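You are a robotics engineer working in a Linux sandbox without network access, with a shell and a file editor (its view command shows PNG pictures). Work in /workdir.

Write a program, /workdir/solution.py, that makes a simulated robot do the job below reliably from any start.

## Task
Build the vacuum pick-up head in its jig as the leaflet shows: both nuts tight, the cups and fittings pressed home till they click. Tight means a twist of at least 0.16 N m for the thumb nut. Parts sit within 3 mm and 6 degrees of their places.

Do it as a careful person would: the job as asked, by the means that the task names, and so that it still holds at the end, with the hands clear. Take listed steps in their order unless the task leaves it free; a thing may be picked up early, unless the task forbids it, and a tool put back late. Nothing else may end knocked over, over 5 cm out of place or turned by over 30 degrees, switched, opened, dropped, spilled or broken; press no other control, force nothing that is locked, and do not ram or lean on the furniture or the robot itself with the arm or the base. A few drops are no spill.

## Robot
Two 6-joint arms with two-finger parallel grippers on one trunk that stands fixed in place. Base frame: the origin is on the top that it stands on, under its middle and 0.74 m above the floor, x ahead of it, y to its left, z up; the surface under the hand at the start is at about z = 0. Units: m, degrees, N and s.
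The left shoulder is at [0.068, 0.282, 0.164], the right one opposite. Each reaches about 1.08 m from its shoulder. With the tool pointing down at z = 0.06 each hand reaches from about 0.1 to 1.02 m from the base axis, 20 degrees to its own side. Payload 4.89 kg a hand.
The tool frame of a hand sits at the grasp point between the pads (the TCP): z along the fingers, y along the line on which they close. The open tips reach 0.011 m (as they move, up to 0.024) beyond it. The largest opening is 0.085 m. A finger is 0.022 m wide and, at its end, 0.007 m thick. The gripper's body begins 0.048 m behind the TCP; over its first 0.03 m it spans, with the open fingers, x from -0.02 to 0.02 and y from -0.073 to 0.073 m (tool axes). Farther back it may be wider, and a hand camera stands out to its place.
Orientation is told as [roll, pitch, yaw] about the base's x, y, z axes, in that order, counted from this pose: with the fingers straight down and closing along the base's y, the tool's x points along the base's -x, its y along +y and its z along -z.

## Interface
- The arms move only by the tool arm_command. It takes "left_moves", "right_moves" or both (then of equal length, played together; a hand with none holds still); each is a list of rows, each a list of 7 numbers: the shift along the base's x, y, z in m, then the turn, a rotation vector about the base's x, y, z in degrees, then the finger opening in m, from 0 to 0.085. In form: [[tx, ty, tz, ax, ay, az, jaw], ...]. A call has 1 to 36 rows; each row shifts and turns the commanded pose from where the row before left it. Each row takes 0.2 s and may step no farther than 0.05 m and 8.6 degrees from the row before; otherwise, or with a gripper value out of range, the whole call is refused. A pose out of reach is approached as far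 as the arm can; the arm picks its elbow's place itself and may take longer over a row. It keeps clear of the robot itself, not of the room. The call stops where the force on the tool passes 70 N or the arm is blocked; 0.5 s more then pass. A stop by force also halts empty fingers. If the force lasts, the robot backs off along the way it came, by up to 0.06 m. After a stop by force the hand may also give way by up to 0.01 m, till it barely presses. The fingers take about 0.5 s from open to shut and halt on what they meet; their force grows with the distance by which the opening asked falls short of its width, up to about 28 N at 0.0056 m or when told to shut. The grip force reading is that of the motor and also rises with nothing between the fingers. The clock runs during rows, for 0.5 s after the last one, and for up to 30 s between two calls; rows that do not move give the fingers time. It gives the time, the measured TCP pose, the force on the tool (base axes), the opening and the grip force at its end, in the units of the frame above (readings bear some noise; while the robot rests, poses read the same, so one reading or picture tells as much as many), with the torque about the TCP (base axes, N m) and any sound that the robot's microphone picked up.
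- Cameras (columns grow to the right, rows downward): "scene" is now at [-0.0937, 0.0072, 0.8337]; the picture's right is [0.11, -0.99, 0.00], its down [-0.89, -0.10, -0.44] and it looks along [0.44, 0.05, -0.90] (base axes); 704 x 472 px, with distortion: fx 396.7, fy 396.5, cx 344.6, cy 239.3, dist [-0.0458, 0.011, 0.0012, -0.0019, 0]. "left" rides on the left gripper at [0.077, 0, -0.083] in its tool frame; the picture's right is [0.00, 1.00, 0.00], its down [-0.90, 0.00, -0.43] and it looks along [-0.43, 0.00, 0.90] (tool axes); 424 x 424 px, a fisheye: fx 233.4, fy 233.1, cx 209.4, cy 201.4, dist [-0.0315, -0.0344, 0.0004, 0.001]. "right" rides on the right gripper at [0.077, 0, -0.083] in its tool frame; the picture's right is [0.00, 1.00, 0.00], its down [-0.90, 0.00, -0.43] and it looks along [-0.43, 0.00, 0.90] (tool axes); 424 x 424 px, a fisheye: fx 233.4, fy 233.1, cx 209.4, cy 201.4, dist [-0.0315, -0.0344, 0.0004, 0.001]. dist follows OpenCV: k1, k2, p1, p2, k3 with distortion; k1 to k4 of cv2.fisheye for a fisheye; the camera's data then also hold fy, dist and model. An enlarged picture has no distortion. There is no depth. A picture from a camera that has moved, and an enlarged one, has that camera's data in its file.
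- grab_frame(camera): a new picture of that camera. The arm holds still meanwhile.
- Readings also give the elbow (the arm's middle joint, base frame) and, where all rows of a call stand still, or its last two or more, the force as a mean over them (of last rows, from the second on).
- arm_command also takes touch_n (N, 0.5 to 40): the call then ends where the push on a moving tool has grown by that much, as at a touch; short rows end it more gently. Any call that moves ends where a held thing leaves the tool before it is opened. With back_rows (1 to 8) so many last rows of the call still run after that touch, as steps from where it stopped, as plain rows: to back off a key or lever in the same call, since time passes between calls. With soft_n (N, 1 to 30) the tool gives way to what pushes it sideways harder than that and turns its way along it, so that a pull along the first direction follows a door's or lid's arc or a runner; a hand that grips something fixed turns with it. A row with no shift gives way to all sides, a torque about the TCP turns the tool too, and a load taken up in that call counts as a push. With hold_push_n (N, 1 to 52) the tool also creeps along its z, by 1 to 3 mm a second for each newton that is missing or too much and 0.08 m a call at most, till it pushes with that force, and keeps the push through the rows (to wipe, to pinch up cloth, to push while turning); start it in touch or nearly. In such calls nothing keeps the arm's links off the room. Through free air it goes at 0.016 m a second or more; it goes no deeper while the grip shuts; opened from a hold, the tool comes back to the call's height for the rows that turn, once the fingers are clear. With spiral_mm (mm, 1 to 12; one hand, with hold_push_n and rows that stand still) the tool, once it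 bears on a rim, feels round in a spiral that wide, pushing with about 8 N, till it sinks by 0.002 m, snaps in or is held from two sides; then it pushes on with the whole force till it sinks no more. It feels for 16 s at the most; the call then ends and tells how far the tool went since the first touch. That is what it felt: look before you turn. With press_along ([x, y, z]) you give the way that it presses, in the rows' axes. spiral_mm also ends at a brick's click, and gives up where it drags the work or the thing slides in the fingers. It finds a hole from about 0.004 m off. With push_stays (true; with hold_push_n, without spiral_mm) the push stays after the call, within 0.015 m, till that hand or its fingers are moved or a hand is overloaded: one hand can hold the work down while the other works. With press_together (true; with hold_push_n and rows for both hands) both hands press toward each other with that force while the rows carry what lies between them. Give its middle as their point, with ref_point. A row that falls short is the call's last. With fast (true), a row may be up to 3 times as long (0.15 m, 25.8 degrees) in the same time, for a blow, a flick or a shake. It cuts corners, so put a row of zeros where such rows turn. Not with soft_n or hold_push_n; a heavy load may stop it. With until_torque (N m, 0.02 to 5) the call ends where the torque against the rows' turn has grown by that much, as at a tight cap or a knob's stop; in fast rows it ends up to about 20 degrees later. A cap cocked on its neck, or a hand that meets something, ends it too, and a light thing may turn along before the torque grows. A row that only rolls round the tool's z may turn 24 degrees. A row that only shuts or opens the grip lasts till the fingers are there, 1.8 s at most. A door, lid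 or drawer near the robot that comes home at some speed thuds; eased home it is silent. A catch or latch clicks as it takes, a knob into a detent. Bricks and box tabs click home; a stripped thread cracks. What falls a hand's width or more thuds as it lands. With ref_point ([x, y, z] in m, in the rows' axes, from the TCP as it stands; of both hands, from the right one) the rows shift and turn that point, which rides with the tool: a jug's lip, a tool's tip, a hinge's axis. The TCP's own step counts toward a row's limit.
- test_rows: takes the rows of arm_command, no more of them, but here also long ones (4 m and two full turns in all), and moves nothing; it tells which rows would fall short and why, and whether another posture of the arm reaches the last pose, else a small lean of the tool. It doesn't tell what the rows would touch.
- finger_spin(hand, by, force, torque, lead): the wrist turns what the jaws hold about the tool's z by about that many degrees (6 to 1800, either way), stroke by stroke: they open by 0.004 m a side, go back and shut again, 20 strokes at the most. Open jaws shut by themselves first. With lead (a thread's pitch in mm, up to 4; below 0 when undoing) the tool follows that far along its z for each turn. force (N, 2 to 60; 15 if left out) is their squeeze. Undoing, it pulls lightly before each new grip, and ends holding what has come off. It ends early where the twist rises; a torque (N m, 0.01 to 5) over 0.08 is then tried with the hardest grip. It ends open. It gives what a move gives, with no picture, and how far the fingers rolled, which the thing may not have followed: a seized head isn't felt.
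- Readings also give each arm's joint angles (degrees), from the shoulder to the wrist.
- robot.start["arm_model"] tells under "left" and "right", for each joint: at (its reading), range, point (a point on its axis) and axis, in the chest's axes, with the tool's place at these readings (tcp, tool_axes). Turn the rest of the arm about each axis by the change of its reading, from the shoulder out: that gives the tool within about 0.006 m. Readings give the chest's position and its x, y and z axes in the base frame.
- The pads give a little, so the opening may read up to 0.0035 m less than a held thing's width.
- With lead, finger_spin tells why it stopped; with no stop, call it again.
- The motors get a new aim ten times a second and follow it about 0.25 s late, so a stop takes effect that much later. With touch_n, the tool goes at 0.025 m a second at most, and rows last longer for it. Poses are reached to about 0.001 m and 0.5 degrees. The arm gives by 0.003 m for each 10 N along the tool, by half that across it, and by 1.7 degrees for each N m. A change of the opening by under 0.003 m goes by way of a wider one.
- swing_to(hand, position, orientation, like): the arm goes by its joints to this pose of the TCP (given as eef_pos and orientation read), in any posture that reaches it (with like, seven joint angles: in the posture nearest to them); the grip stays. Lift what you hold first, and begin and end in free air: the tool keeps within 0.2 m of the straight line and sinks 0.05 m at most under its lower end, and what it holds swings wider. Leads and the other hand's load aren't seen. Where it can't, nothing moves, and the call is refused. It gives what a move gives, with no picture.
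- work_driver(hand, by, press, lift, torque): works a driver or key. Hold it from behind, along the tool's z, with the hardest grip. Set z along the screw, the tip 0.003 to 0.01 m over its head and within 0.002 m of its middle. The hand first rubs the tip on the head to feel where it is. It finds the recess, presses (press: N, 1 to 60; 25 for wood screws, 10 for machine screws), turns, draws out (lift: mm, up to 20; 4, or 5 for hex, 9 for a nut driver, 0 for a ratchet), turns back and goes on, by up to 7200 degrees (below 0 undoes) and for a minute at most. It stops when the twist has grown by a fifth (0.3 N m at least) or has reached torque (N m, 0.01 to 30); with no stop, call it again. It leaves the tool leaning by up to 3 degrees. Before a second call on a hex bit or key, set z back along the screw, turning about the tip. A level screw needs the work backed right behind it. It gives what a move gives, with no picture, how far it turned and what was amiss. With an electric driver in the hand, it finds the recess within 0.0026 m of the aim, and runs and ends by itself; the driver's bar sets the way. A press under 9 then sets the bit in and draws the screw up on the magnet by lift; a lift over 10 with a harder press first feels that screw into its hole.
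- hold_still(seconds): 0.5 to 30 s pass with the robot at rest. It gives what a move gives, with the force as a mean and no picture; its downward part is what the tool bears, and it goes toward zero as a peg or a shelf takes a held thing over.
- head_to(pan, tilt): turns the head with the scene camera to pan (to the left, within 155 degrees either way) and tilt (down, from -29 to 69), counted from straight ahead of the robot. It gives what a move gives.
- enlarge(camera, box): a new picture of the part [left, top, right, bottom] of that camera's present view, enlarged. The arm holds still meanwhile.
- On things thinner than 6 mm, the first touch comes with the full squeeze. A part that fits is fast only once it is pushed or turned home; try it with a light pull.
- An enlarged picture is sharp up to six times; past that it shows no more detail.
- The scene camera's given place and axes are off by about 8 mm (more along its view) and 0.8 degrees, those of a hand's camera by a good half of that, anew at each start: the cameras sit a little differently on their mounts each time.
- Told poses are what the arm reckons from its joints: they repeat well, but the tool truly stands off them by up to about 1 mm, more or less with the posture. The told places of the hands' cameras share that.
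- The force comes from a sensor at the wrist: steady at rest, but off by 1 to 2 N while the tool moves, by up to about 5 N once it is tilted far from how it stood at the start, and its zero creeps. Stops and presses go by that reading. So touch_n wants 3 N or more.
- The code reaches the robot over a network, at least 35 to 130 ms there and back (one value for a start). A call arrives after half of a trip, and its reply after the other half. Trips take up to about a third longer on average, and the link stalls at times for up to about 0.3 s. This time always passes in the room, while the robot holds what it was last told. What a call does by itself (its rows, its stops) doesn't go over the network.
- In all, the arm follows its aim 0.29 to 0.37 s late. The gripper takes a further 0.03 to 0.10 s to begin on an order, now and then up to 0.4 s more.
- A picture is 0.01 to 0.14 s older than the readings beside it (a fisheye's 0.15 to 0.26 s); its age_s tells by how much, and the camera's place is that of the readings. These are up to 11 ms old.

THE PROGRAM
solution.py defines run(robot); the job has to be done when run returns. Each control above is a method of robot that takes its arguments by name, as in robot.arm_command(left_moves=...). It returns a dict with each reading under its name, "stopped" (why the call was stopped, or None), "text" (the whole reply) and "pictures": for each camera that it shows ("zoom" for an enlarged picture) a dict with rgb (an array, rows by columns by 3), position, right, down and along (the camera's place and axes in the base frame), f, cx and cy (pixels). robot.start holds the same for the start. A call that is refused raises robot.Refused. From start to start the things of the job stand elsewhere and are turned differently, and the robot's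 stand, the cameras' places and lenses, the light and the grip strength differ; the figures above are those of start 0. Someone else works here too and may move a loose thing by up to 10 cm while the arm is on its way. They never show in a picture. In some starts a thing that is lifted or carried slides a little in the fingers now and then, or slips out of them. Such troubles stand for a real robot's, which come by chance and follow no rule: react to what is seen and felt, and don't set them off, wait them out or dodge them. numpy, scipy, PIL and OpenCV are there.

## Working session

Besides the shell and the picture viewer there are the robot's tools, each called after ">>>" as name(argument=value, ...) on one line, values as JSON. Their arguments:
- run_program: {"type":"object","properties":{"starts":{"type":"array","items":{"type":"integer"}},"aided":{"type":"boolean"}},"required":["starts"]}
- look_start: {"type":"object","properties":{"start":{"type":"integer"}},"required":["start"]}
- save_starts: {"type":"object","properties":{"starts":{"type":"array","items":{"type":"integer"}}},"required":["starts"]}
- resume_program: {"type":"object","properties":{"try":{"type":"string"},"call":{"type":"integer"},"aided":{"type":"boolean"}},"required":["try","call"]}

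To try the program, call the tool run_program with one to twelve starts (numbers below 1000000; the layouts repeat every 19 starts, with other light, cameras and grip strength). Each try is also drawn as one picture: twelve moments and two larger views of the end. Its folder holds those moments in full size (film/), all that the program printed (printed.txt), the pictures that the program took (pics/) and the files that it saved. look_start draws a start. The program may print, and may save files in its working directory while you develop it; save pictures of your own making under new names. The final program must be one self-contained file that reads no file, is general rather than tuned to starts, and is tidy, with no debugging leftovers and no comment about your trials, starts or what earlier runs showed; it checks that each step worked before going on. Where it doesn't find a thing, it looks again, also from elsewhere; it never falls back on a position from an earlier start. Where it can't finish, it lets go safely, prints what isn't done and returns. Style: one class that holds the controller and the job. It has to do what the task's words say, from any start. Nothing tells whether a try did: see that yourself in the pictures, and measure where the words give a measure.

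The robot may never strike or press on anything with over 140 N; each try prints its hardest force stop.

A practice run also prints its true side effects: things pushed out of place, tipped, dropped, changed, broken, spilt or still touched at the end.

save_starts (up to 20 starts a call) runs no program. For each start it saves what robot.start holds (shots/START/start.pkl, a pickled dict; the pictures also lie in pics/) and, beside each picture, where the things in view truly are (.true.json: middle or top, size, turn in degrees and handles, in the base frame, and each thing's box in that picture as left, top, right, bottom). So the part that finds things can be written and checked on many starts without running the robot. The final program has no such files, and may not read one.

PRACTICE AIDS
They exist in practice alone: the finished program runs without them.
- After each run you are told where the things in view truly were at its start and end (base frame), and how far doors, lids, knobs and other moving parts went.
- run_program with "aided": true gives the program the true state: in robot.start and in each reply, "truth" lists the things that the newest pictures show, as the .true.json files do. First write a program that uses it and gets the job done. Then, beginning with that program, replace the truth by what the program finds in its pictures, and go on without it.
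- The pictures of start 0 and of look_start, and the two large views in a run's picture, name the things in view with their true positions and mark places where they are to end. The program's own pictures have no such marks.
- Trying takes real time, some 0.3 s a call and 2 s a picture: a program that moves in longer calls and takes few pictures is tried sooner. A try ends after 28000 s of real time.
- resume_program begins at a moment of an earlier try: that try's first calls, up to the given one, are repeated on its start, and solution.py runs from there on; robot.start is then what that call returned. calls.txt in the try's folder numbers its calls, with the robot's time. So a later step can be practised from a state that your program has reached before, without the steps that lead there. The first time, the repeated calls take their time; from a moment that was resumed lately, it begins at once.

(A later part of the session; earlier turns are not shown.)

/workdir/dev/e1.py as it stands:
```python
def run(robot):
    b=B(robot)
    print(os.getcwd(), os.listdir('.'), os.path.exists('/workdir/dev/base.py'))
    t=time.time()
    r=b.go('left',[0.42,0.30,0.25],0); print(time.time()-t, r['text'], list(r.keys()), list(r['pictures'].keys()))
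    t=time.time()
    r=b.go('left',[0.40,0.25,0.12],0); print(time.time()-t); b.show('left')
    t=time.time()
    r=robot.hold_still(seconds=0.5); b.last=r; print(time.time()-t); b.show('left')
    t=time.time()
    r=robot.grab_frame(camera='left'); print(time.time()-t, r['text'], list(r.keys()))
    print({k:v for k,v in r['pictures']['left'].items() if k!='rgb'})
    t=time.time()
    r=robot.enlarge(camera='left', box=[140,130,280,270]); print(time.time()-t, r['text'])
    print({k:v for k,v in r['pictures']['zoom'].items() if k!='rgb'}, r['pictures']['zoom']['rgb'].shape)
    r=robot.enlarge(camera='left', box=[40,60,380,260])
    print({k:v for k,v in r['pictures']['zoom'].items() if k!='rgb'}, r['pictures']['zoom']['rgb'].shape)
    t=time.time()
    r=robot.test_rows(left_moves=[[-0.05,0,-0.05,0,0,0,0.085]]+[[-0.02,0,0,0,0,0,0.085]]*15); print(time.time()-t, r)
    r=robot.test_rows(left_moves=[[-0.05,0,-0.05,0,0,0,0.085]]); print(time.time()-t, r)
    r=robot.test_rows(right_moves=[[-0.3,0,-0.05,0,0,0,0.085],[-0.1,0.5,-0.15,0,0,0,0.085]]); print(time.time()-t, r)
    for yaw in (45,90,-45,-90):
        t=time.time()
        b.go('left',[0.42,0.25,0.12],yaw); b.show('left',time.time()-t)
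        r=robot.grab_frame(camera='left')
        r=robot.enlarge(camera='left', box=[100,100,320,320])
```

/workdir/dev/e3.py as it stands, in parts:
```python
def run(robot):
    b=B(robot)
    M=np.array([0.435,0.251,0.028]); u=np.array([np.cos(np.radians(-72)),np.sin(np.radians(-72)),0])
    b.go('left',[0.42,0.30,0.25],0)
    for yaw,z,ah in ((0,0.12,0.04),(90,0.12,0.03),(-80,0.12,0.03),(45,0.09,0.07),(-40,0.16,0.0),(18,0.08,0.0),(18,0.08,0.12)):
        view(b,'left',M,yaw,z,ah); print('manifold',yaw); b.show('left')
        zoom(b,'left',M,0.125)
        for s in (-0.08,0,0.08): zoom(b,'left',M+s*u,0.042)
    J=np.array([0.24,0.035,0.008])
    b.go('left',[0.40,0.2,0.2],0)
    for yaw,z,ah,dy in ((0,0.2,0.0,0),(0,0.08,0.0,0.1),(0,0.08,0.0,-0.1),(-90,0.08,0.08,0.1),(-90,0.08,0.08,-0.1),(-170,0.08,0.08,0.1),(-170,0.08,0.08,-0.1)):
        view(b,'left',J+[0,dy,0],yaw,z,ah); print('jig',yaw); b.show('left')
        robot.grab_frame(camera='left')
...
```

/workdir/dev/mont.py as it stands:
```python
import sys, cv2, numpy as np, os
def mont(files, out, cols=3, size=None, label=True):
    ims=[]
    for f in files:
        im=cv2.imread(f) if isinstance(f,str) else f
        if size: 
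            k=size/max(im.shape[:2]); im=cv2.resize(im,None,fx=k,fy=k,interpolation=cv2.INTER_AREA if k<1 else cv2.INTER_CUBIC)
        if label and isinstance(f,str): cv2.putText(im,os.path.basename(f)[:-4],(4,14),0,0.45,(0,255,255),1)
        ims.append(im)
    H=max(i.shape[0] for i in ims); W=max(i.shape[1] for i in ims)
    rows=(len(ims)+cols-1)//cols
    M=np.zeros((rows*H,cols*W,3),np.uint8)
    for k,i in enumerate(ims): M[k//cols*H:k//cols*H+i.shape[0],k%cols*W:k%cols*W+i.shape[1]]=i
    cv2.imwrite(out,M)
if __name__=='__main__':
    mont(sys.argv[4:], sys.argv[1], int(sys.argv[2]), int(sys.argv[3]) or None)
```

>>> run_program(starts=[0])

```text
start 0: the program crashed; ended at 30 s after 34 calls; force stops 0; side effects: none; picture: runs/005_start0/film.png
truly, at the start (base frame, m): vacuum manifold middle [0.435, 0.251, 0.021], turned -72.0 degrees; cover plate middle [0.391, -0.212, 0.017], turned -108.0 degrees; cup stem middle [0.194, 0.247, 0.028], turned -116.0 degrees; stem buffer middle [0.127, 0.228, 0.018], turned -116.0 degrees; cup stem middle [0.174, 0.206, 0.028], turned -116.0 degrees; stem buffer middle [0.107, 0.187, 0.018], turned -116.0 degrees; cup stem middle [0.153, 0.164, 0.028], turned -116.0 degrees; stem buffer middle [0.086, 0.146, 0.018], turned -116.0 degrees; cup stem middle [0.133, 0.123, 0.028], turned -116.0 degrees; suction cup middle [0.22, -0.185, 0.022], turned -99.0 degrees; suction cup middle [0.212, -0.23, 0.022], turned -99.0 degrees; suction cup middle [0.205, -0.276, 0.022], turned -99.0 degrees; suction cup middle [0.197, -0.321, 0.022], turned -99.0 degrees; air fitting middle [0.256, -0.284, 0.021], turned -99.0 degrees; air fitting middle [0.271, -0.193, 0.021], turned -99.0 degrees; vacuum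 sensor middle [0.249, -0.329, 0.027], turned -99.0 degrees
truly, at the end (base frame, m): vacuum manifold middle [0.435, 0.251, 0.021], turned -72.0 degrees; cover plate middle [0.391, -0.212, 0.017], turned -108.0 degrees; cup stem middle [0.194, 0.247, 0.028], turned -116.0 degrees; stem buffer middle [0.127, 0.228, 0.018], turned -116.0 degrees; cup stem middle [0.174, 0.206, 0.028], turned -116.0 degrees; stem buffer middle [0.107, 0.187, 0.018], turned -116.0 degrees; cup stem middle [0.153, 0.164, 0.028], turned -116.0 degrees; stem buffer middle [0.086, 0.146, 0.018], turned -116.0 degrees; cup stem middle [0.133, 0.123, 0.028], turned -116.0 degrees; suction cup middle [0.22, -0.185, 0.022], turned -99.0 degrees; suction cup middle [0.212, -0.23, 0.022], turned -99.0 degrees; suction cup middle [0.205, -0.276, 0.022], turned -99.0 degrees; suction cup middle [0.197, -0.321, 0.022], turned -99.0 degrees; air fitting middle [0.256, -0.284, 0.021], turned -99.0 degrees; air fitting middle [0.271, -0.193, 0.021], turned -99.0 degrees; vacuum sensor middle [0.249, -0.329, 0.027], turned -99.0 degrees
manifold 0
 t 4.7 [0.4717, 0.2508, 0.1201] [0.0, 0.0, 0.0] F [-0.1, 0.1, -0.1] M [-0.02, -0.01, 0.0] w 0.0851 0.0 q [4.8, 0.7, 0.0, 124.7, 125.4, 90.0, 4.8]
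manifold 90
 t 9.5 [0.4347, 0.2978, 0.1195] [-0.2, 0.1, 89.9] F [0.4, -0.8, -0.3] M [0.1, 0.05, 0.0] w 0.0851 0.0 q [-1.9, -7.0, 0.0, 131.9, 125.2, 89.9, 88.0]
manifold -80
 t 16.2 [0.4437, 0.2054, 0.1199] [0.3, 0.2, -79.6] F [0.2, 0.3, -0.1] M [-0.05, 0.02, 0.01] w 0.0851 0.0 q [11.7, -0.1, 0.0, 125.6, 125.7, 90.3, -67.9]
manifold 45
 t 21.7 [0.4402, 0.2566, 0.0893] [-0.1, -0.1, 44.7] F [0.3, -0.2, 0.2] M [0.02, 0.02, 0.01] w 0.0851 0.0 q [4.4, -0.6, 0.0, 131.7, 131.2, 90.0, 49.1]
manifold -40
 t 26.1 [0.4945, 0.2017, 0.1597] [0.0, 0.0, -39.8] F [-0.4, 0.3, 0.1] M [-0.05, -0.06, -0.01] w 0.0851 0.1 q [10.7, 3.0, 0.0, 115.4, 118.5, 90.0, -29.1]
manifold 18
 t 30.0 [0.508, 0.2743, 0.0803] [0.1, 0.0, 17.9] F [0.0, -0.3, 0.3] M [0.03, -0.01, 0.0] w 0.0851 0.0 q [1.5, 8.2, 0.0, 123.8, 132.0, 90.1, 19.5]
Traceback (most recent call last):
  File "solution.py", line 76, in run
    zoom(b,'left',M,0.125)
    ~~~~^^^^^^^^^^^^^^^^^^
  File "solution.py", line 63, in zoom
    return b.r.enlarge(camera=h,box=[float(round(x)) for x in (u[0]-s,u[1]-s,u[0]+s,u[1]+s)])
           ~~~~~~~~~~~^^^^^^^^^^^^^^^^^^^^^^^^^^^^^^^^^^^^^^^^^^^^^^^^^^^^^^^^^^^^^^^^^^^^^^^
Refused: -8.0 is not a number from 0 to 424
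```

```bash
cd /workdir; d=$(ls -d runs/* | tail -1); echo $d; grep -i -E "stop|error" $d/printed.txt; ls $d/pics/*.png | xargs -n1 basename | tr '\n' ' '
```

```text
runs/005_start0
000_left.png 000_right.png 000_scene.png 004_zoom.png 005_zoom.png 007_zoom.png 008_zoom.png 011_zoom.png 012_zoom.png 013_zoom.png 014_zoom.png 018_zoom.png 019_zoom.png 020_zoom.png 021_zoom.png 025_zoom.png 026_zoom.png 027_zoom.png 028_zoom.png 032_zoom.png 033_zoom.png 034_zoom.png 035_zoom.png 
```

```bash
cd /workdir; sed -i 's/s=max(pic\[.f.\]\*half\/d,20)/s=min(max(pic["f"]*half\/d,20),170)/' dev/base.py; sed -i "s/(18,0.08,0.0),//" dev/e3.py; cat dev/base.py dev/e3.py > solution.py
```

```text
(no output)
```

>>> run_program(starts=[0])

```text
start 0: the program ran to its end; ended at 143 s after 141 calls; force stops 0; side effects: none; picture: runs/006_start0/film.png
truly, at the start (base frame, m): vacuum manifold middle [0.435, 0.251, 0.021], turned -72.0 degrees; cover plate middle [0.391, -0.212, 0.017], turned -108.0 degrees; cup stem middle [0.194, 0.247, 0.028], turned -116.0 degrees; stem buffer middle [0.127, 0.228, 0.018], turned -116.0 degrees; cup stem middle [0.174, 0.206, 0.028], turned -116.0 degrees; stem buffer middle [0.107, 0.187, 0.018], turned -116.0 degrees; cup stem middle [0.153, 0.164, 0.028], turned -116.0 degrees; stem buffer middle [0.086, 0.146, 0.018], turned -116.0 degrees; cup stem middle [0.133, 0.123, 0.028], turned -116.0 degrees; suction cup middle [0.22, -0.185, 0.022], turned -99.0 degrees; suction cup middle [0.212, -0.23, 0.022], turned -99.0 degrees; suction cup middle [0.205, -0.276, 0.022], turned -99.0 degrees; suction cup middle [0.197, -0.321, 0.022], turned -99.0 degrees; air fitting middle [0.256, -0.284, 0.021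], turned -99.0 degrees; air fitting middle [0.271, -0.193, 0.021], turned -99.0 degrees; vacuum sensor middle [0.249, -0.329, 0.027], turned -99.0 degrees
truly, at the end (base frame, m): vacuum manifold middle [0.435, 0.251, 0.021], turned -72.0 degrees; cover plate middle [0.391, -0.212, 0.017], turned -108.0 degrees; stem buffer middle [0.147, 0.27, 0.018], turned -116.0 degrees; cup stem middle [0.194, 0.247, 0.028], turned -116.0 degrees; stem buffer middle [0.127, 0.228, 0.018], turned -116.0 degrees; cup stem middle [0.174, 0.206, 0.028], turned -116.0 degrees; stem buffer middle [0.107, 0.187, 0.018], turned -116.0 degrees; cup stem middle [0.153, 0.164, 0.028], turned -116.0 degrees; stem buffer middle [0.086, 0.146, 0.018], turned -116.0 degrees; cup stem middle [0.133, 0.123, 0.028], turned -116.0 degrees; suction cup middle [0.22, -0.185, 0.022], turned -99.0 degrees; suction cup middle [0.212, -0.23, 0.022], turned -99.0 degrees; suction cup middle [0.205, -0.276, 0.022], turned -99.0 degrees; suction cup middle [0.197, -0.321, 0.022], turned -99.0 degrees; air fitting middle [0.256, -0.284, 0.021], turned -99.0 degrees; air fitting middle [0.271, -0.193, 0.021], turned -99.0 degrees
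51 0.0 q [29.8, -20.0, 0.0, 147.1, 127.0, 90.0, -90.1]
tray2 120
 t 98.2 [0.2105, -0.2629, 0.085] [0.1, 0.0, 119.9] F [0.0, 0.3, 0.0] M [-0.02, 0.02, -0.01] w 0.0851 0.2 q [8.3, -43.4, 0.0, 155.2, 111.7, 90.0, -111.6]
tray2 120
 t 101.1 [0.1812, -0.1187, 0.085] [0.1, 0.0, 119.9] F [0.1, -0.2, -0.3] M [0.04, 0.01, 0.0] w 0.0851 0.1 q [43.7, -14.7, 0.0, 143.9, 129.2, 89.9, -76.2]
tray2 170
 t 104.5 [0.3042, -0.198, 0.0856] [0.1, -0.2, 170.3] F [-0.1, 0.2, -0.4] M [-0.03, 0.0, 0.0] w 0.0851 0.1 q [18.3, -13.6, 0.0, 143.1, 129.3, 90.0, -152.0]
tray2 170
 t 106.9 [0.2951, -0.2437, 0.0844] [-0.4, 0.3, 169.8] F [-0.1, 0.6, 0.0] M [-0.09, 0.02, 0.02] w 0.0851 0.0 q [9.5, -21.4, 0.0, 148.1, 127.1, 89.8, -160.3]
tray2 170
 t 109.5 [0.2856, -0.307, 0.0848] [0.0, -0.1, 169.8] F [0.0, 0.4, -0.3] M [-0.05, 0.02, 0.0] w 0.0851 0.1 q [-5.5, -31.8, 0.0, 152.1, 120.2, 90.0, -175.3]
tray2 170
 t 112.3 [0.2524, -0.1907, 0.0853] [0.3, 0.0, 170.3] F [0.1, -0.5, -0.5] M [0.1, 0.01, 0.0] w 0.0851 0.0 q [23.6, -19.9, 0.0, 146.9, 126.9, 90.2, -146.7]
tray2 100
 t 116.1 [0.2765, -0.2261, 0.0853] [-0.1, 0.1, 99.9] F [-0.3, 0.4, -0.3] M [-0.04, -0.05, 0.01] w 0.0851 0.1 q [14.5, -21.9, 0.0, 148.1, 126.2, 90.1, -85.4]
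tray2 100
 t 118.4 [0.2686, -0.2697, 0.0851] [-0.1, 0.1, 99.9] F [0.1, 0.5, -0.6] M [-0.05, 0.03, 0.0] w 0.0851 0.0 q [4.5, -30.5, 0.0, 151.7, 121.3, 90.1, -95.4]
tray2 100
 t 120.8 [0.2259, -0.218, 0.0853] [-0.1, 0.1, 99.9] F [0.0, 0.2, -0.4] M [0.03, -0.01, 0.02] w 0.0851 0.1 q [19.9, -29.4, 0.0, 151.3, 122.0, 90.1, -80.0]
tray1 60
 t 126.6 [0.191, 0.2305, 0.0849] [-0.4, -0.1, 59.9] F [-0.1, -0.1, -0.7] M [0.03, 0.0, -0.01] w 0.0851 0.1 q [67.1, 30.4, 0.0, 90.9, 121.4, 90.4, 7.2]
tray1 60
 t 128.9 [0.146, 0.2538, 0.0852] [0.0, 0.2, 59.8] F [0.7, 0.3, -0.7] M [-0.01, 0.1, 0.02] w 0.0851 0.1 q [71.3, 32.3, 0.0, 87.7, 119.8, 89.9, 11.5]
tray1 60
 t 132.4 [0.3637, 0.1517, 0.0849] [-0.1, -0.1, 59.9] F [0.1, 0.6, -0.4] M [-0.08, 0.02, 0.01] w 0.0851 0.1 q [50.1, 28.4, 0.0, 94.1, 122.7, 90.1, -9.8]
tray1 150
 t 137.0 [0.181, 0.148, 0.0847] [0.3, -0.3, 150.3] F [0.5, 0.1, -0.3] M [0.0, 0.09, 0.0] w 0.0851 0.0 q [64.5, 20.9, 0.0, 105.7, 126.3, 89.7, -85.8]
tray1 150
 t 139.4 [0.1362, 0.1703, 0.0856] [0.0, 0.3, 149.8] F [0.2, -0.2, -0.4] M [0.04, 0.01, 0.01] w 0.0851 0.1 q [69.8, 22.4, 0.0, 103.3, 125.7, 90.3, -80.0]
tray1 150
 t 143.0 [0.3537, 0.0691, 0.0849] [0.0, -0.2, 150.3] F [-0.2, 0.0, -0.5] M [0.02, -0.01, 0.0] w 0.0851 0.1 q [45.3, 19.6, 0.0, 107.6, 127.2, 89.8, -105.0]
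```

```bash
cd /workdir; d=$(ls -d runs/* | tail -1); echo $d; grep -i -E "stop|error" $d/printed.txt; ls $d/pics/*.png | xargs -n1 basename | sed 's/.png//' | tr '\n' ' '; f=($(ls $d/pics/*zoom.png)); python3 dev/mont.py pics/a.png 4 0 ${f[@]:0:12}
```

```text
runs/006_start0
000_left 000_right 000_scene 004_zoom 005_zoom 007_zoom 008_zoom 011_zoom 012_zoom 013_zoom 014_zoom 018_zoom 019_zoom 020_zoom 021_zoom 025_zoom 026_zoom 027_zoom 028_zoom 032_zoom 033_zoom 034_zoom 035_zoom 038_zoom 039_zoom 040_zoom 041_zoom 046_left 047_zoom 051_left 052_zoom 055_left 056_zoom 060_left 061_zoom 064_left 065_zoom 069_left 070_zoom 073_left 074_zoom 083_zoom 084_zoom 085_zoom 087_zoom 090_zoom 091_zoom 092_zoom 093_zoom 097_zoom 098_zoom 099_zoom 100_zoom 105_zoom 109_zoom 112_zoom 116_zoom 119_zoom 123_zoom 126_zoom 129_zoom 133_zoom 136_zoom 139_zoom 144_zoom 147_zoom 151_zoom 154_zoom 158_zoom 161_zoom 
```

View /workdir/pics/a.png

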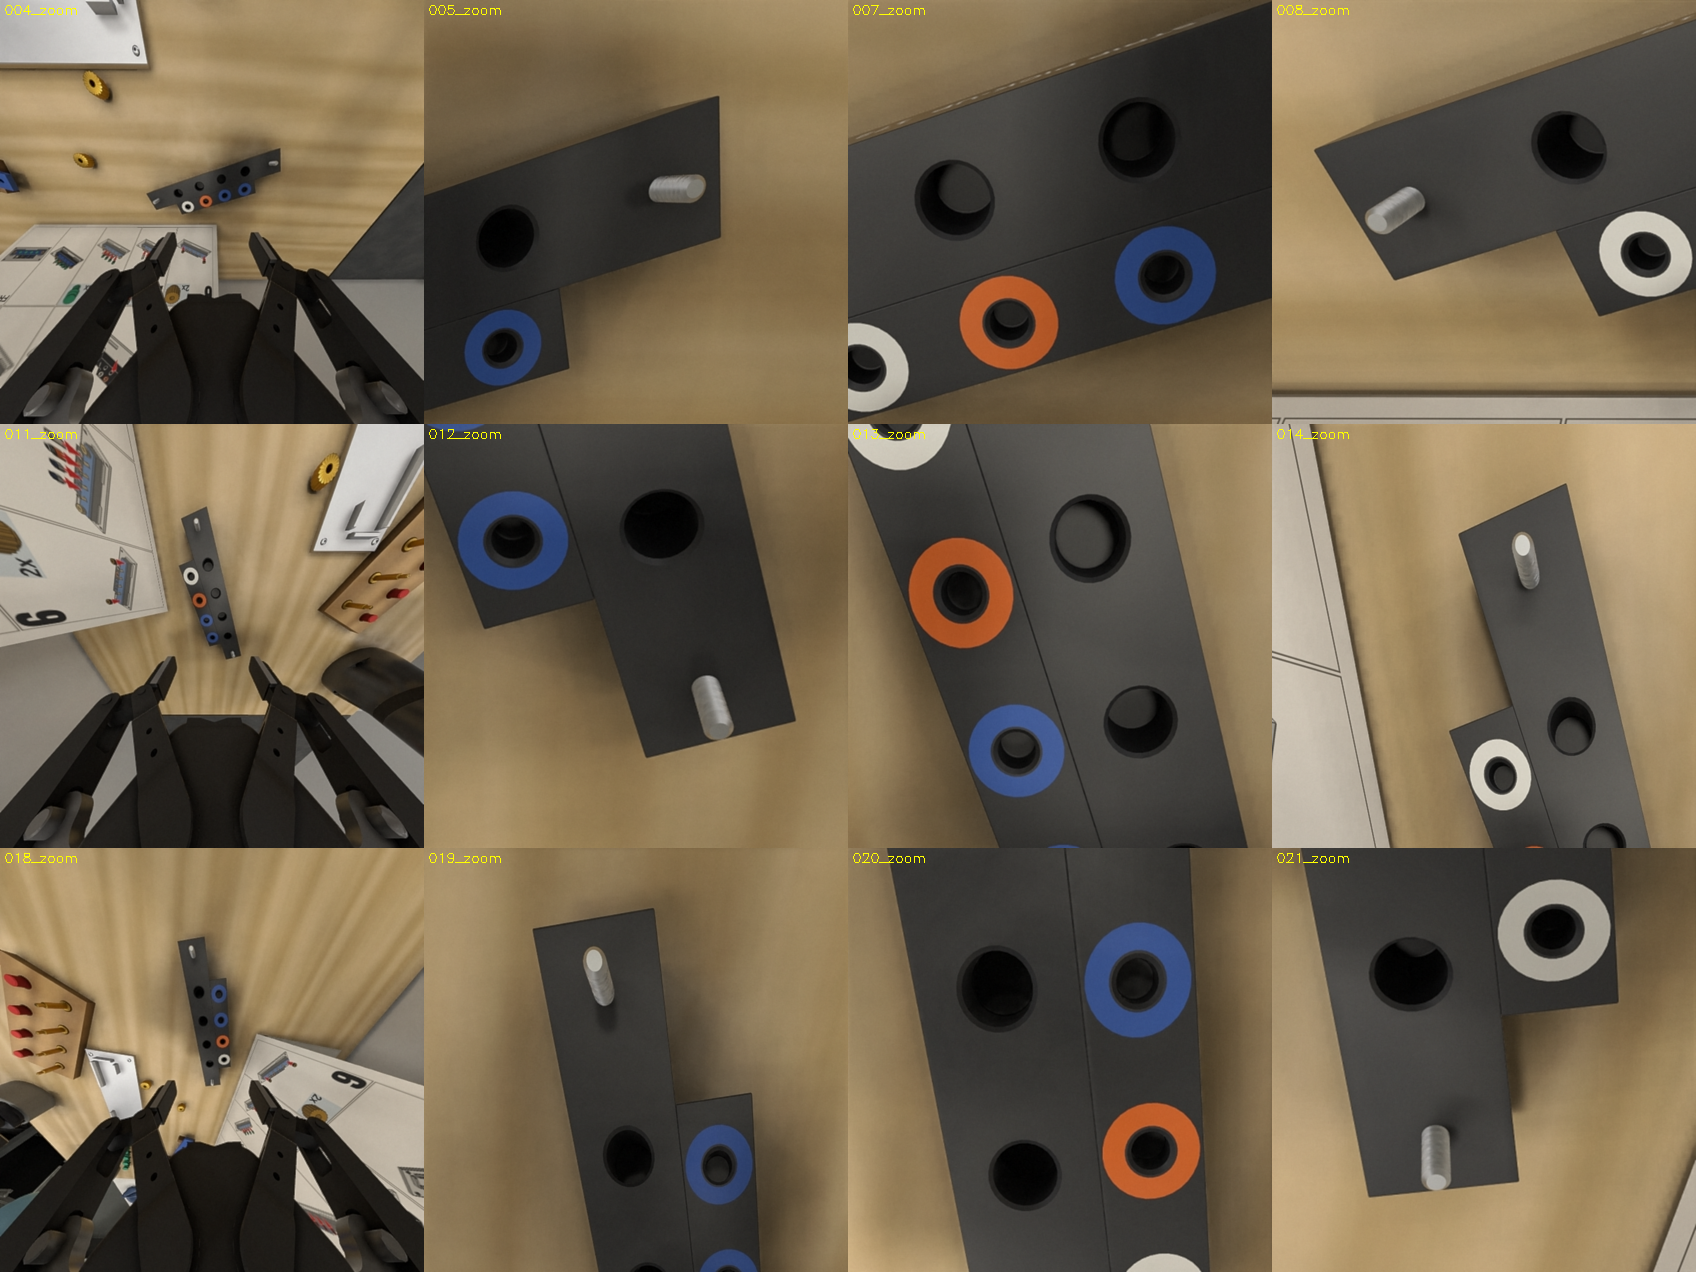

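```bash
cd /workdir; d=runs/006_start0/pics; python3 dev/mont.py pics/a.png 4 380 $d/{105,109,112,116,119,123,126,129,144,154,158,161}_zoom.png; python3 dev/mont.py pics/b.png 4 380 $d/{052,056,061,074,084,085,147,151}_zoom.png
```

```text
(no output)
```

View /workdir/pics/a.png

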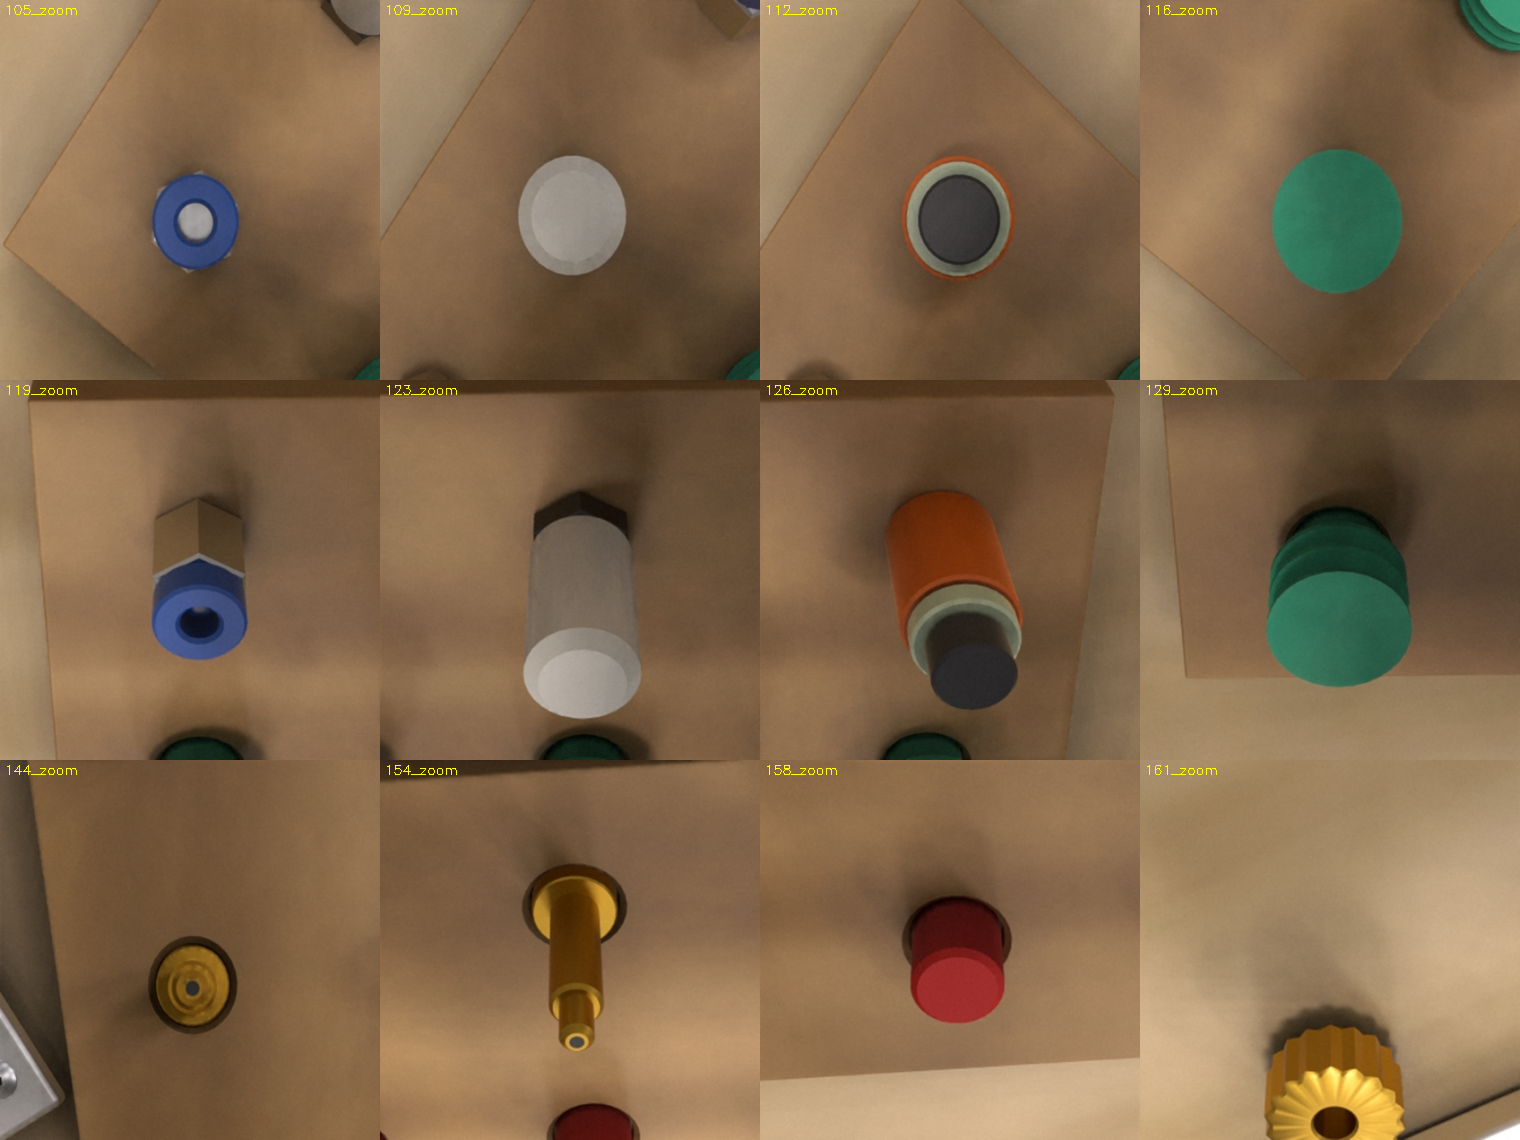

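View /workdir/pics/b.png

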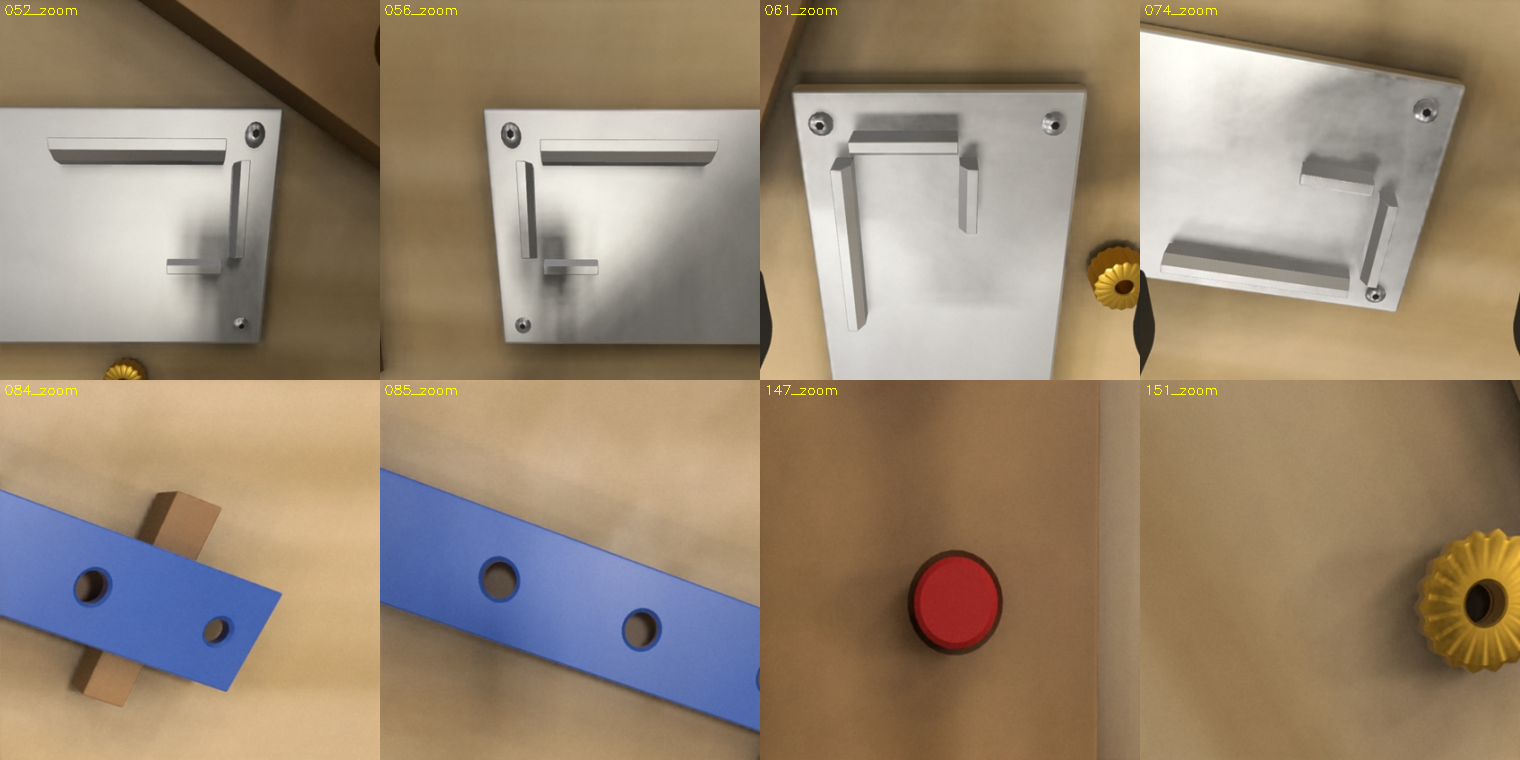

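```bash
cd /workdir; cat > dev/vis.py <<'EOF'
import numpy as np, cv2, json, glob
from scipy.spatial.transform import Rotation as Rot
from scipy.optimize import least_squares
from scipy.ndimage import map_coordinates, gaussian_filter
def load(f):
    d=json.load(open(f[:-4]+'.json')); d['rgb']=cv2.imread(f)[:,:,::-1].copy(); d['name']=f; return d
class V:
    def __init__(s,pic,corr=np.zeros(6)):
        s.pic=pic; s.img=gaussian_filter(pic['rgb'].astype(np.float32),(0.8,0.8,0))
        A=np.array([pic['right'],pic['down'],pic['along']],float); U,_,W=np.linalg.svd(A); s.A0=U@W; s.p0=np.array(pic['position'],float); s.set(corr)
    def set(s,c):
        s.A=Rot.from_rotvec(c[3:]).as_matrix().T@s.A0; s.p=s.p0+s.A0.T@c[:3]
    def proj(s,P):
        v=(np.asarray(P)-s.p)@s.A.T; pic=s.pic
        x=v[...,:2]/v[...,2:]
        m=pic.get('model')
        if m=='fisheye':
            r=np.hypot(v[...,0],v[...,1])+1e-12; th=np.arctan2(r,v[...,2]); k=pic['dist']
            x=v[...,:2]*(th*(1+k[0]*th**2+k[1]*th**4+k[2]*th**6+k[3]*th**8)/r)[...,None]
        elif m=='radial':
            k=pic['dist']; a,b=x[...,0],x[...,1]; r2=a*a+b*b; g=1+k[0]*r2+k[1]*r2**2+k[4]*r2**3
            x=np.stack([a*g+2*k[2]*a*b+k[3]*(r2+2*a*a), b*g+k[2]*(r2+2*b*b)+2*k[3]*a*b],-1)
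        return x*[pic['f'],pic.get('fy',pic['f'])]+[pic['cx'],pic['cy']]
    def ray(s,uv):
        uv=np.asarray(uv,float); x=(uv-[s.pic['cx'],s.pic['cy']])/s.pic['f']
        return np.concatenate([x,np.ones(x.shape[:-1]+(1,))],-1)@s.A
    def on(s,uv,z):
        d=s.ray(uv); return s.p+d*((z-s.p[2])/d[...,2])[...,None]
    def rect(s,c,yaw,hx,hy,res):
        u=np.array([np.cos(yaw),np.sin(yaw),0]); v=np.array([-u[1],u[0],0])
        X,Y=np.meshgrid(np.arange(-hx,hx+res/2,res),-np.arange(-hy,hy+res/2,res))
        uv=s.proj(np.array(c)+X[...,None]*u+Y[...,None]*v).astype(np.float32)
        return cv2.remap(s.pic['rgb'],uv[...,0],uv[...,1],cv2.INTER_LINEAR)
    def edges(s,P,N,search):
        a=s.proj(P); b=s.proj(P+N*1e-4); d=(b-a)/1e-4
        t=np.linspace(-search,search,41)
        uv=a[:,None]+t[None,:,None]*d[:,None]
        ok=((uv>1)&(uv<422)).all((1,2))
        val=np.stack([map_coordinates(s.img[...,c],[uv[...,1],uv[...,0]],order=1,mode='nearest') for c in range(3)],-1)
        g=np.linalg.norm(val[:,2:]-val[:,:-2],axis=-1); k=np.clip(g.argmax(1),1,g.shape[1]-2); i=np.arange(len(P))
        y0,y1,y2=g[i,k-1],g[i,k],g[i,k+1]; sub=np.clip(0.5*(y0-y2)/np.minimum(y0-2*y1+y2,-1e-6),-1,1)
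        tt=t[k+1]+sub*(t[1]-t[0])
        return (a+tt[:,None]*d), ok, y1
def circ(n=48):
    a=np.arange(n)*2*np.pi/n; return np.stack([np.cos(a),np.sin(a),0*a],1)
EOF
cat > dev/g1.py <<'EOF'
import sys; sys.path.insert(0,'/workdir/dev')
from vis import *
d='/workdir/runs/006_start0/pics/'
ids=[5,7,8,12,13,14,19,20,21,26,27,28,33,34,35,39,40,41]
vs=[V(load(d+f'{i:03d}_zoom.png')) for i in ids]
# ring blobs
obs=[]
yaw=np.radians(-72); u=np.array([np.cos(yaw),np.sin(yaw),0]); w=np.array([-u[1],u[0],0]); M=np.array([0.435,0.251,0.024])
guess=[M+0.017*w+(k-1.5)*0.036*u for k in range(4)]
for vi,v in enumerate(vs):
    im=v.img; r,g,b=im[...,0],im[...,1],im[...,2]
    for name,m in (('b',(b>r+30)),('o',(r>g*1.7)&(r>120)),('w',(b>150)&(b>0.85*r))):
        cs,_=cv2.findContours(m.astype(np.uint8),cv2.RETR_EXTERNAL,cv2.CHAIN_APPROX_NONE)
        for c in cs:
            c=c[:,0].astype(float)
            if cv2.contourArea(c.astype(np.float32))<2000 or c.min()<2 or c.max()>421: continue
            P=v.on(c,0.024); C=P.mean(0); rad=np.linalg.norm(P-C,axis=1)
            if rad.std()>0.0006: continue
            k=np.argmin([np.linalg.norm(C-q) for q in guess])
            e,ok,_=v.edges(C+circ()*rad.mean(),circ(),0.001)
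            obs.append((vi,k,e))
print(len(obs))
def res(x,full=False):
    for v in vs: v.set(x[:6])
    out=[]
    for vi,k,e in obs:
        P=vs[vi].on(e,x[6]); out.append((np.linalg.norm(P[:,:2]-x[8+2*k:10+2*k],axis=1)-x[7])*1000)
    return out if full else np.concatenate(out)
x0=np.r_[np.zeros(6),0.024,0.0105,np.array(guess)[:,:2].ravel()]
def res2(x): return np.r_[res(x),1e4*(x[6]-ZT)]
for ZT in (0.024,0.026,0.028):
    o=least_squares(res2,x0,x_scale=1e-3,loss='soft_l1',f_scale=0.2); x=o.x
    print(ZT,np.round(x[:3]*1e3,2),np.round(np.degrees(x[3:6]),2),x[6:8],res(x).std()); C=x[8:].reshape(4,2); print(np.linalg.norm(np.diff(C,axis=0),axis=1),C.mean(0),np.degrees(np.arctan2(*(C[3]-C[0])[::-1])))
print([(ids[o[0]],round(r.std(),2)) for o,r in zip(obs,res(x,True))])
EOF
python3 dev/g1.py
```

```text
23
0.024 [-1.48 -3.37  5.  ] [-0.47  0.18 -0.04] [0.02400021 0.01099878] 0.14426306377996156
[0.03598304 0.03599425 0.03598715] [0.45243944 0.2556079 ] -72.37160271233627
0.026 [-1.46 -2.53  3.21] [-0.48  0.17 -0.05] [0.02600013 0.01099788] 0.14396035980288716
[0.03597818 0.03599084 0.03598436] [0.4524302  0.25560985] -72.36378170395855
0.028 [-1.44 -1.68  1.41] [-0.48  0.16 -0.06] [0.02800005 0.01099698] 0.14376968154110495
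[0.03597332 0.03598742 0.03598157] [0.45242096 0.25561182] -72.35595070164634
[(5, np.float64(0.15)), (7, np.float64(0.11)), (7, np.float64(0.11)), (8, np.float64(0.09)), (12, np.float64(0.04)), (13, np.float64(0.06)), (13, np.float64(0.05)), (14, np.float64(0.07)), (19, np.float64(0.07)), (20, np.float64(0.04)), (20, np.float64(0.05)), (26, np.float64(0.24)), (27, np.float64(0.07)), (27, np.float64(0.05)), (28, np.float64(0.08)), (33, np.float64(0.11)), (34, np.float64(0.08)), (34, np.float64(0.07)), (35, np.float64(0.03)), (39, np.float64(0.22)), (40, np.float64(0.21)), (40, np.float64(0.18)), (41, np.float64(0.37))]
```

```bash
cd /workdir; cat > dev/g2.py <<'EOF'
import sys; sys.path.insert(0,'/workdir/dev')
from vis import *
d='/workdir/runs/006_start0/pics/'
corr=np.r_[np.array([-1.46,-2.53,3.21])*1e-3,np.radians([-0.48,0.17,-0.05])]
yaw=np.radians(-72.364); u=np.array([np.cos(yaw),np.sin(yaw),0]); w=np.array([-u[1],u[0],0]); C=np.array([0.45243,0.25561,0.026])
def grid(im,hx,hy,res,step=0.01):
    for x in np.arange(-round(hx/step),round(hx/step)+1)*step:
        c=int(round((x+hx)/res)); im[:,max(0,min(c,im.shape[1]-1))][::4]=(0,255,255)
    for y in np.arange(-round(hy/step),round(hy/step)+1)*step:
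        c=int(round((y+hy)/res)); im[max(0,min(c,im.shape[0]-1))][::4]=(0,255,255)
    return im
if __name__=='__main__':
  rows=[]
  for ids in ([5,7,8],[39,40,41]):
    row=[]
    for i,s in zip(ids,(-0.08,0,0.08)):
        v=V(load(d+f'{i:03d}_zoom.png'),corr); im=v.rect(C+s*u-0.03*w,yaw,0.04,0.05,0.00016)
        im=(255*(im/255.)**0.6).astype(np.uint8); row.append(grid(im,0.04,0.05,0.00016))
    rows.append(np.hstack(row))
  cv2.imwrite('/workdir/pics/a.png',np.vstack(rows)[:,:,::-1])
EOF
python3 dev/g2.py
```

```text
(no output)
```

View /workdir/pics/a.png

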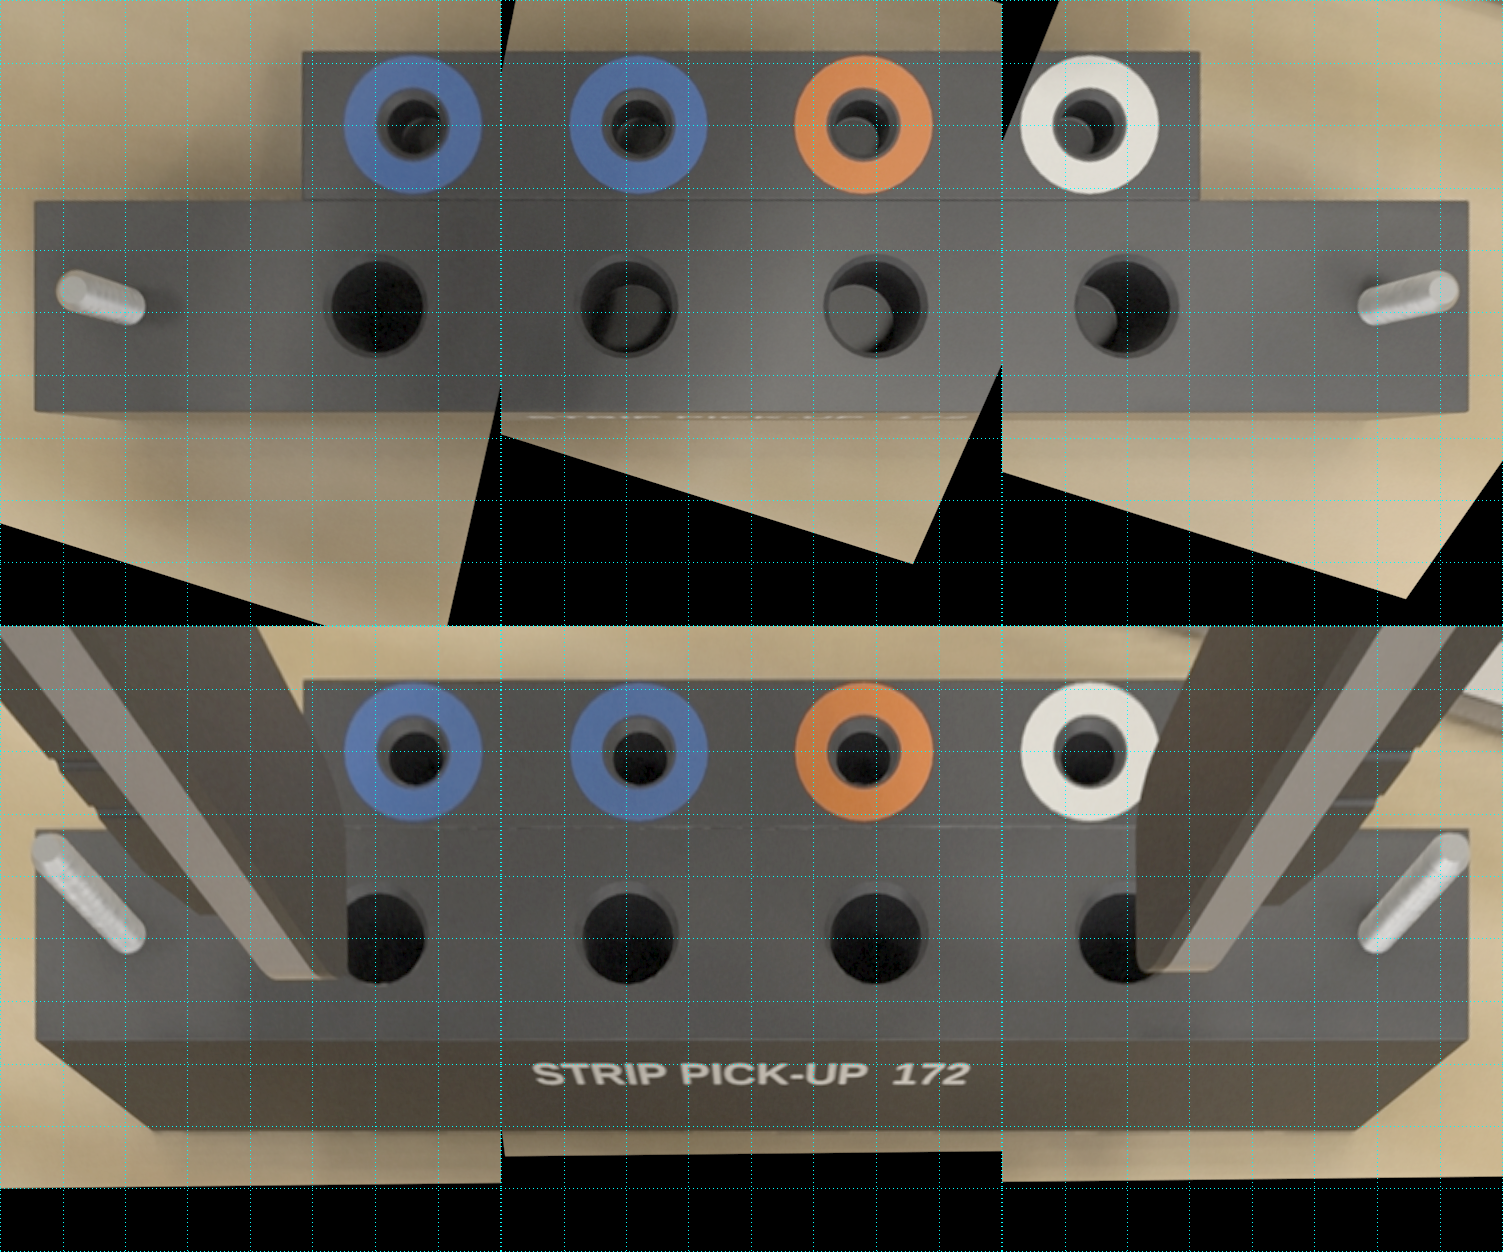

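```bash
cd /workdir; cat > dev/g3.py <<'EOF'
import sys; sys.path.insert(0,'/workdir/dev')
from vis import *
from g2 import grid, corr, d
# screws: dark socket centres, triangulated
vs={i:V(load(d+f'{i:03d}_zoom.png'),corr) for i in (52,56,61,65,70,74)}
pts=[]
for i,v in vs.items():
    g=v.img.mean(2); m=(g<45).astype(np.uint8)
    n,lab,st,ce=cv2.connectedComponentsWithStats(m)
    for k in range(1,n):
        if 15<st[k,4]<200:
            P=v.on(ce[k],0.009); pts.append((i,ce[k],P)); print(i,st[k,4],np.round(P,4))
def tri(obs):
    A=np.zeros((3,3)); b=np.zeros(3)
    for v,uv in obs:
        r=v.ray(uv); r/=np.linalg.norm(r); M=np.eye(3)-np.outer(r,r); A+=M; b+=M@v.p
    return np.linalg.solve(A,b)
done=[]
for i,uv,P in pts:
    if any(np.linalg.norm(P-q)<0.004 for q in done): continue
    g=[(vs[j],u2) for j,u2,Q in pts if np.linalg.norm(P-Q)<0.004]
    if len(g)>1: done.append(P); print(len(g),np.round(tri(g),4))
EOF
python3 dev/g3.py
```

```text
52 32 [0.1985 0.1593 0.009 ]
52 19 [0.2746 0.1592 0.009 ]
52 28 [0.2929 0.1038 0.009 ]
56 22 [ 0.1983 -0.0896  0.009 ]
56 64 [ 0.2918 -0.1661  0.009 ]
61 125 [0.1962 0.1736 0.009 ]
61 30 [0.2746 0.1586 0.009 ]
61 23 [0.1987 0.1585 0.009 ]
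61 157 [0.2981 0.1112 0.009 ]
65 24 [ 0.2742 -0.0901  0.009 ]
65 93 [ 0.3151 -0.1273  0.009 ]
70 17 [0.3061 0.0943 0.009 ]
70 57 [0.3034 0.0975 0.009 ]
70 41 [0.2738 0.1591 0.009 ]
70 38 [0.1996 0.1706 0.009 ]
70 82 [0.1913 0.0503 0.009 ]
70 178 [0.1542 0.1663 0.009 ]
70 161 [0.1461 0.1665 0.009 ]
74 34 [ 0.2737 -0.0894  0.009 ]
2 [0.199  0.159  0.0105]
3 [0.2743 0.159  0.0103]
2 [ 0.274  -0.0891  0.0102]
```

```bash
cd /workdir; cat > dev/g4.py <<'EOF'
import sys; sys.path.insert(0,'/workdir/dev')
from vis import *
from g2 import grid, corr, d
J=np.array([0.2365,0.0348,0.008]); yaw=-np.pi/2
rows=[]
for ids in ([(52,-0.1),(56,0.1)],[(61,-0.1),(74,0.1)]):
    row=[]
    for i,s in ids:
        v=V(load(d+f'{i:03d}_zoom.png'),corr); im=v.rect(J+[0,-s,0],yaw,0.05,0.05,0.00016); print(i,(v.p-J)*1000)
        row.append(grid(im,0.05,0.05,0.00016))
    rows.append(np.hstack(row))
cv2.imwrite('/workdir/pics/a.png',np.vstack(rows)[:,:,::-1])
EOF
python3 dev/g4.py
```

```text
52 [  3.99960218  98.944791   151.01148517]
56 [   3.30355727 -101.4743175   151.0176165 ]
61 [  3.82973963 181.31659195 151.12070438]
74 [ 83.93338728 -84.20356397 150.81417354]
```

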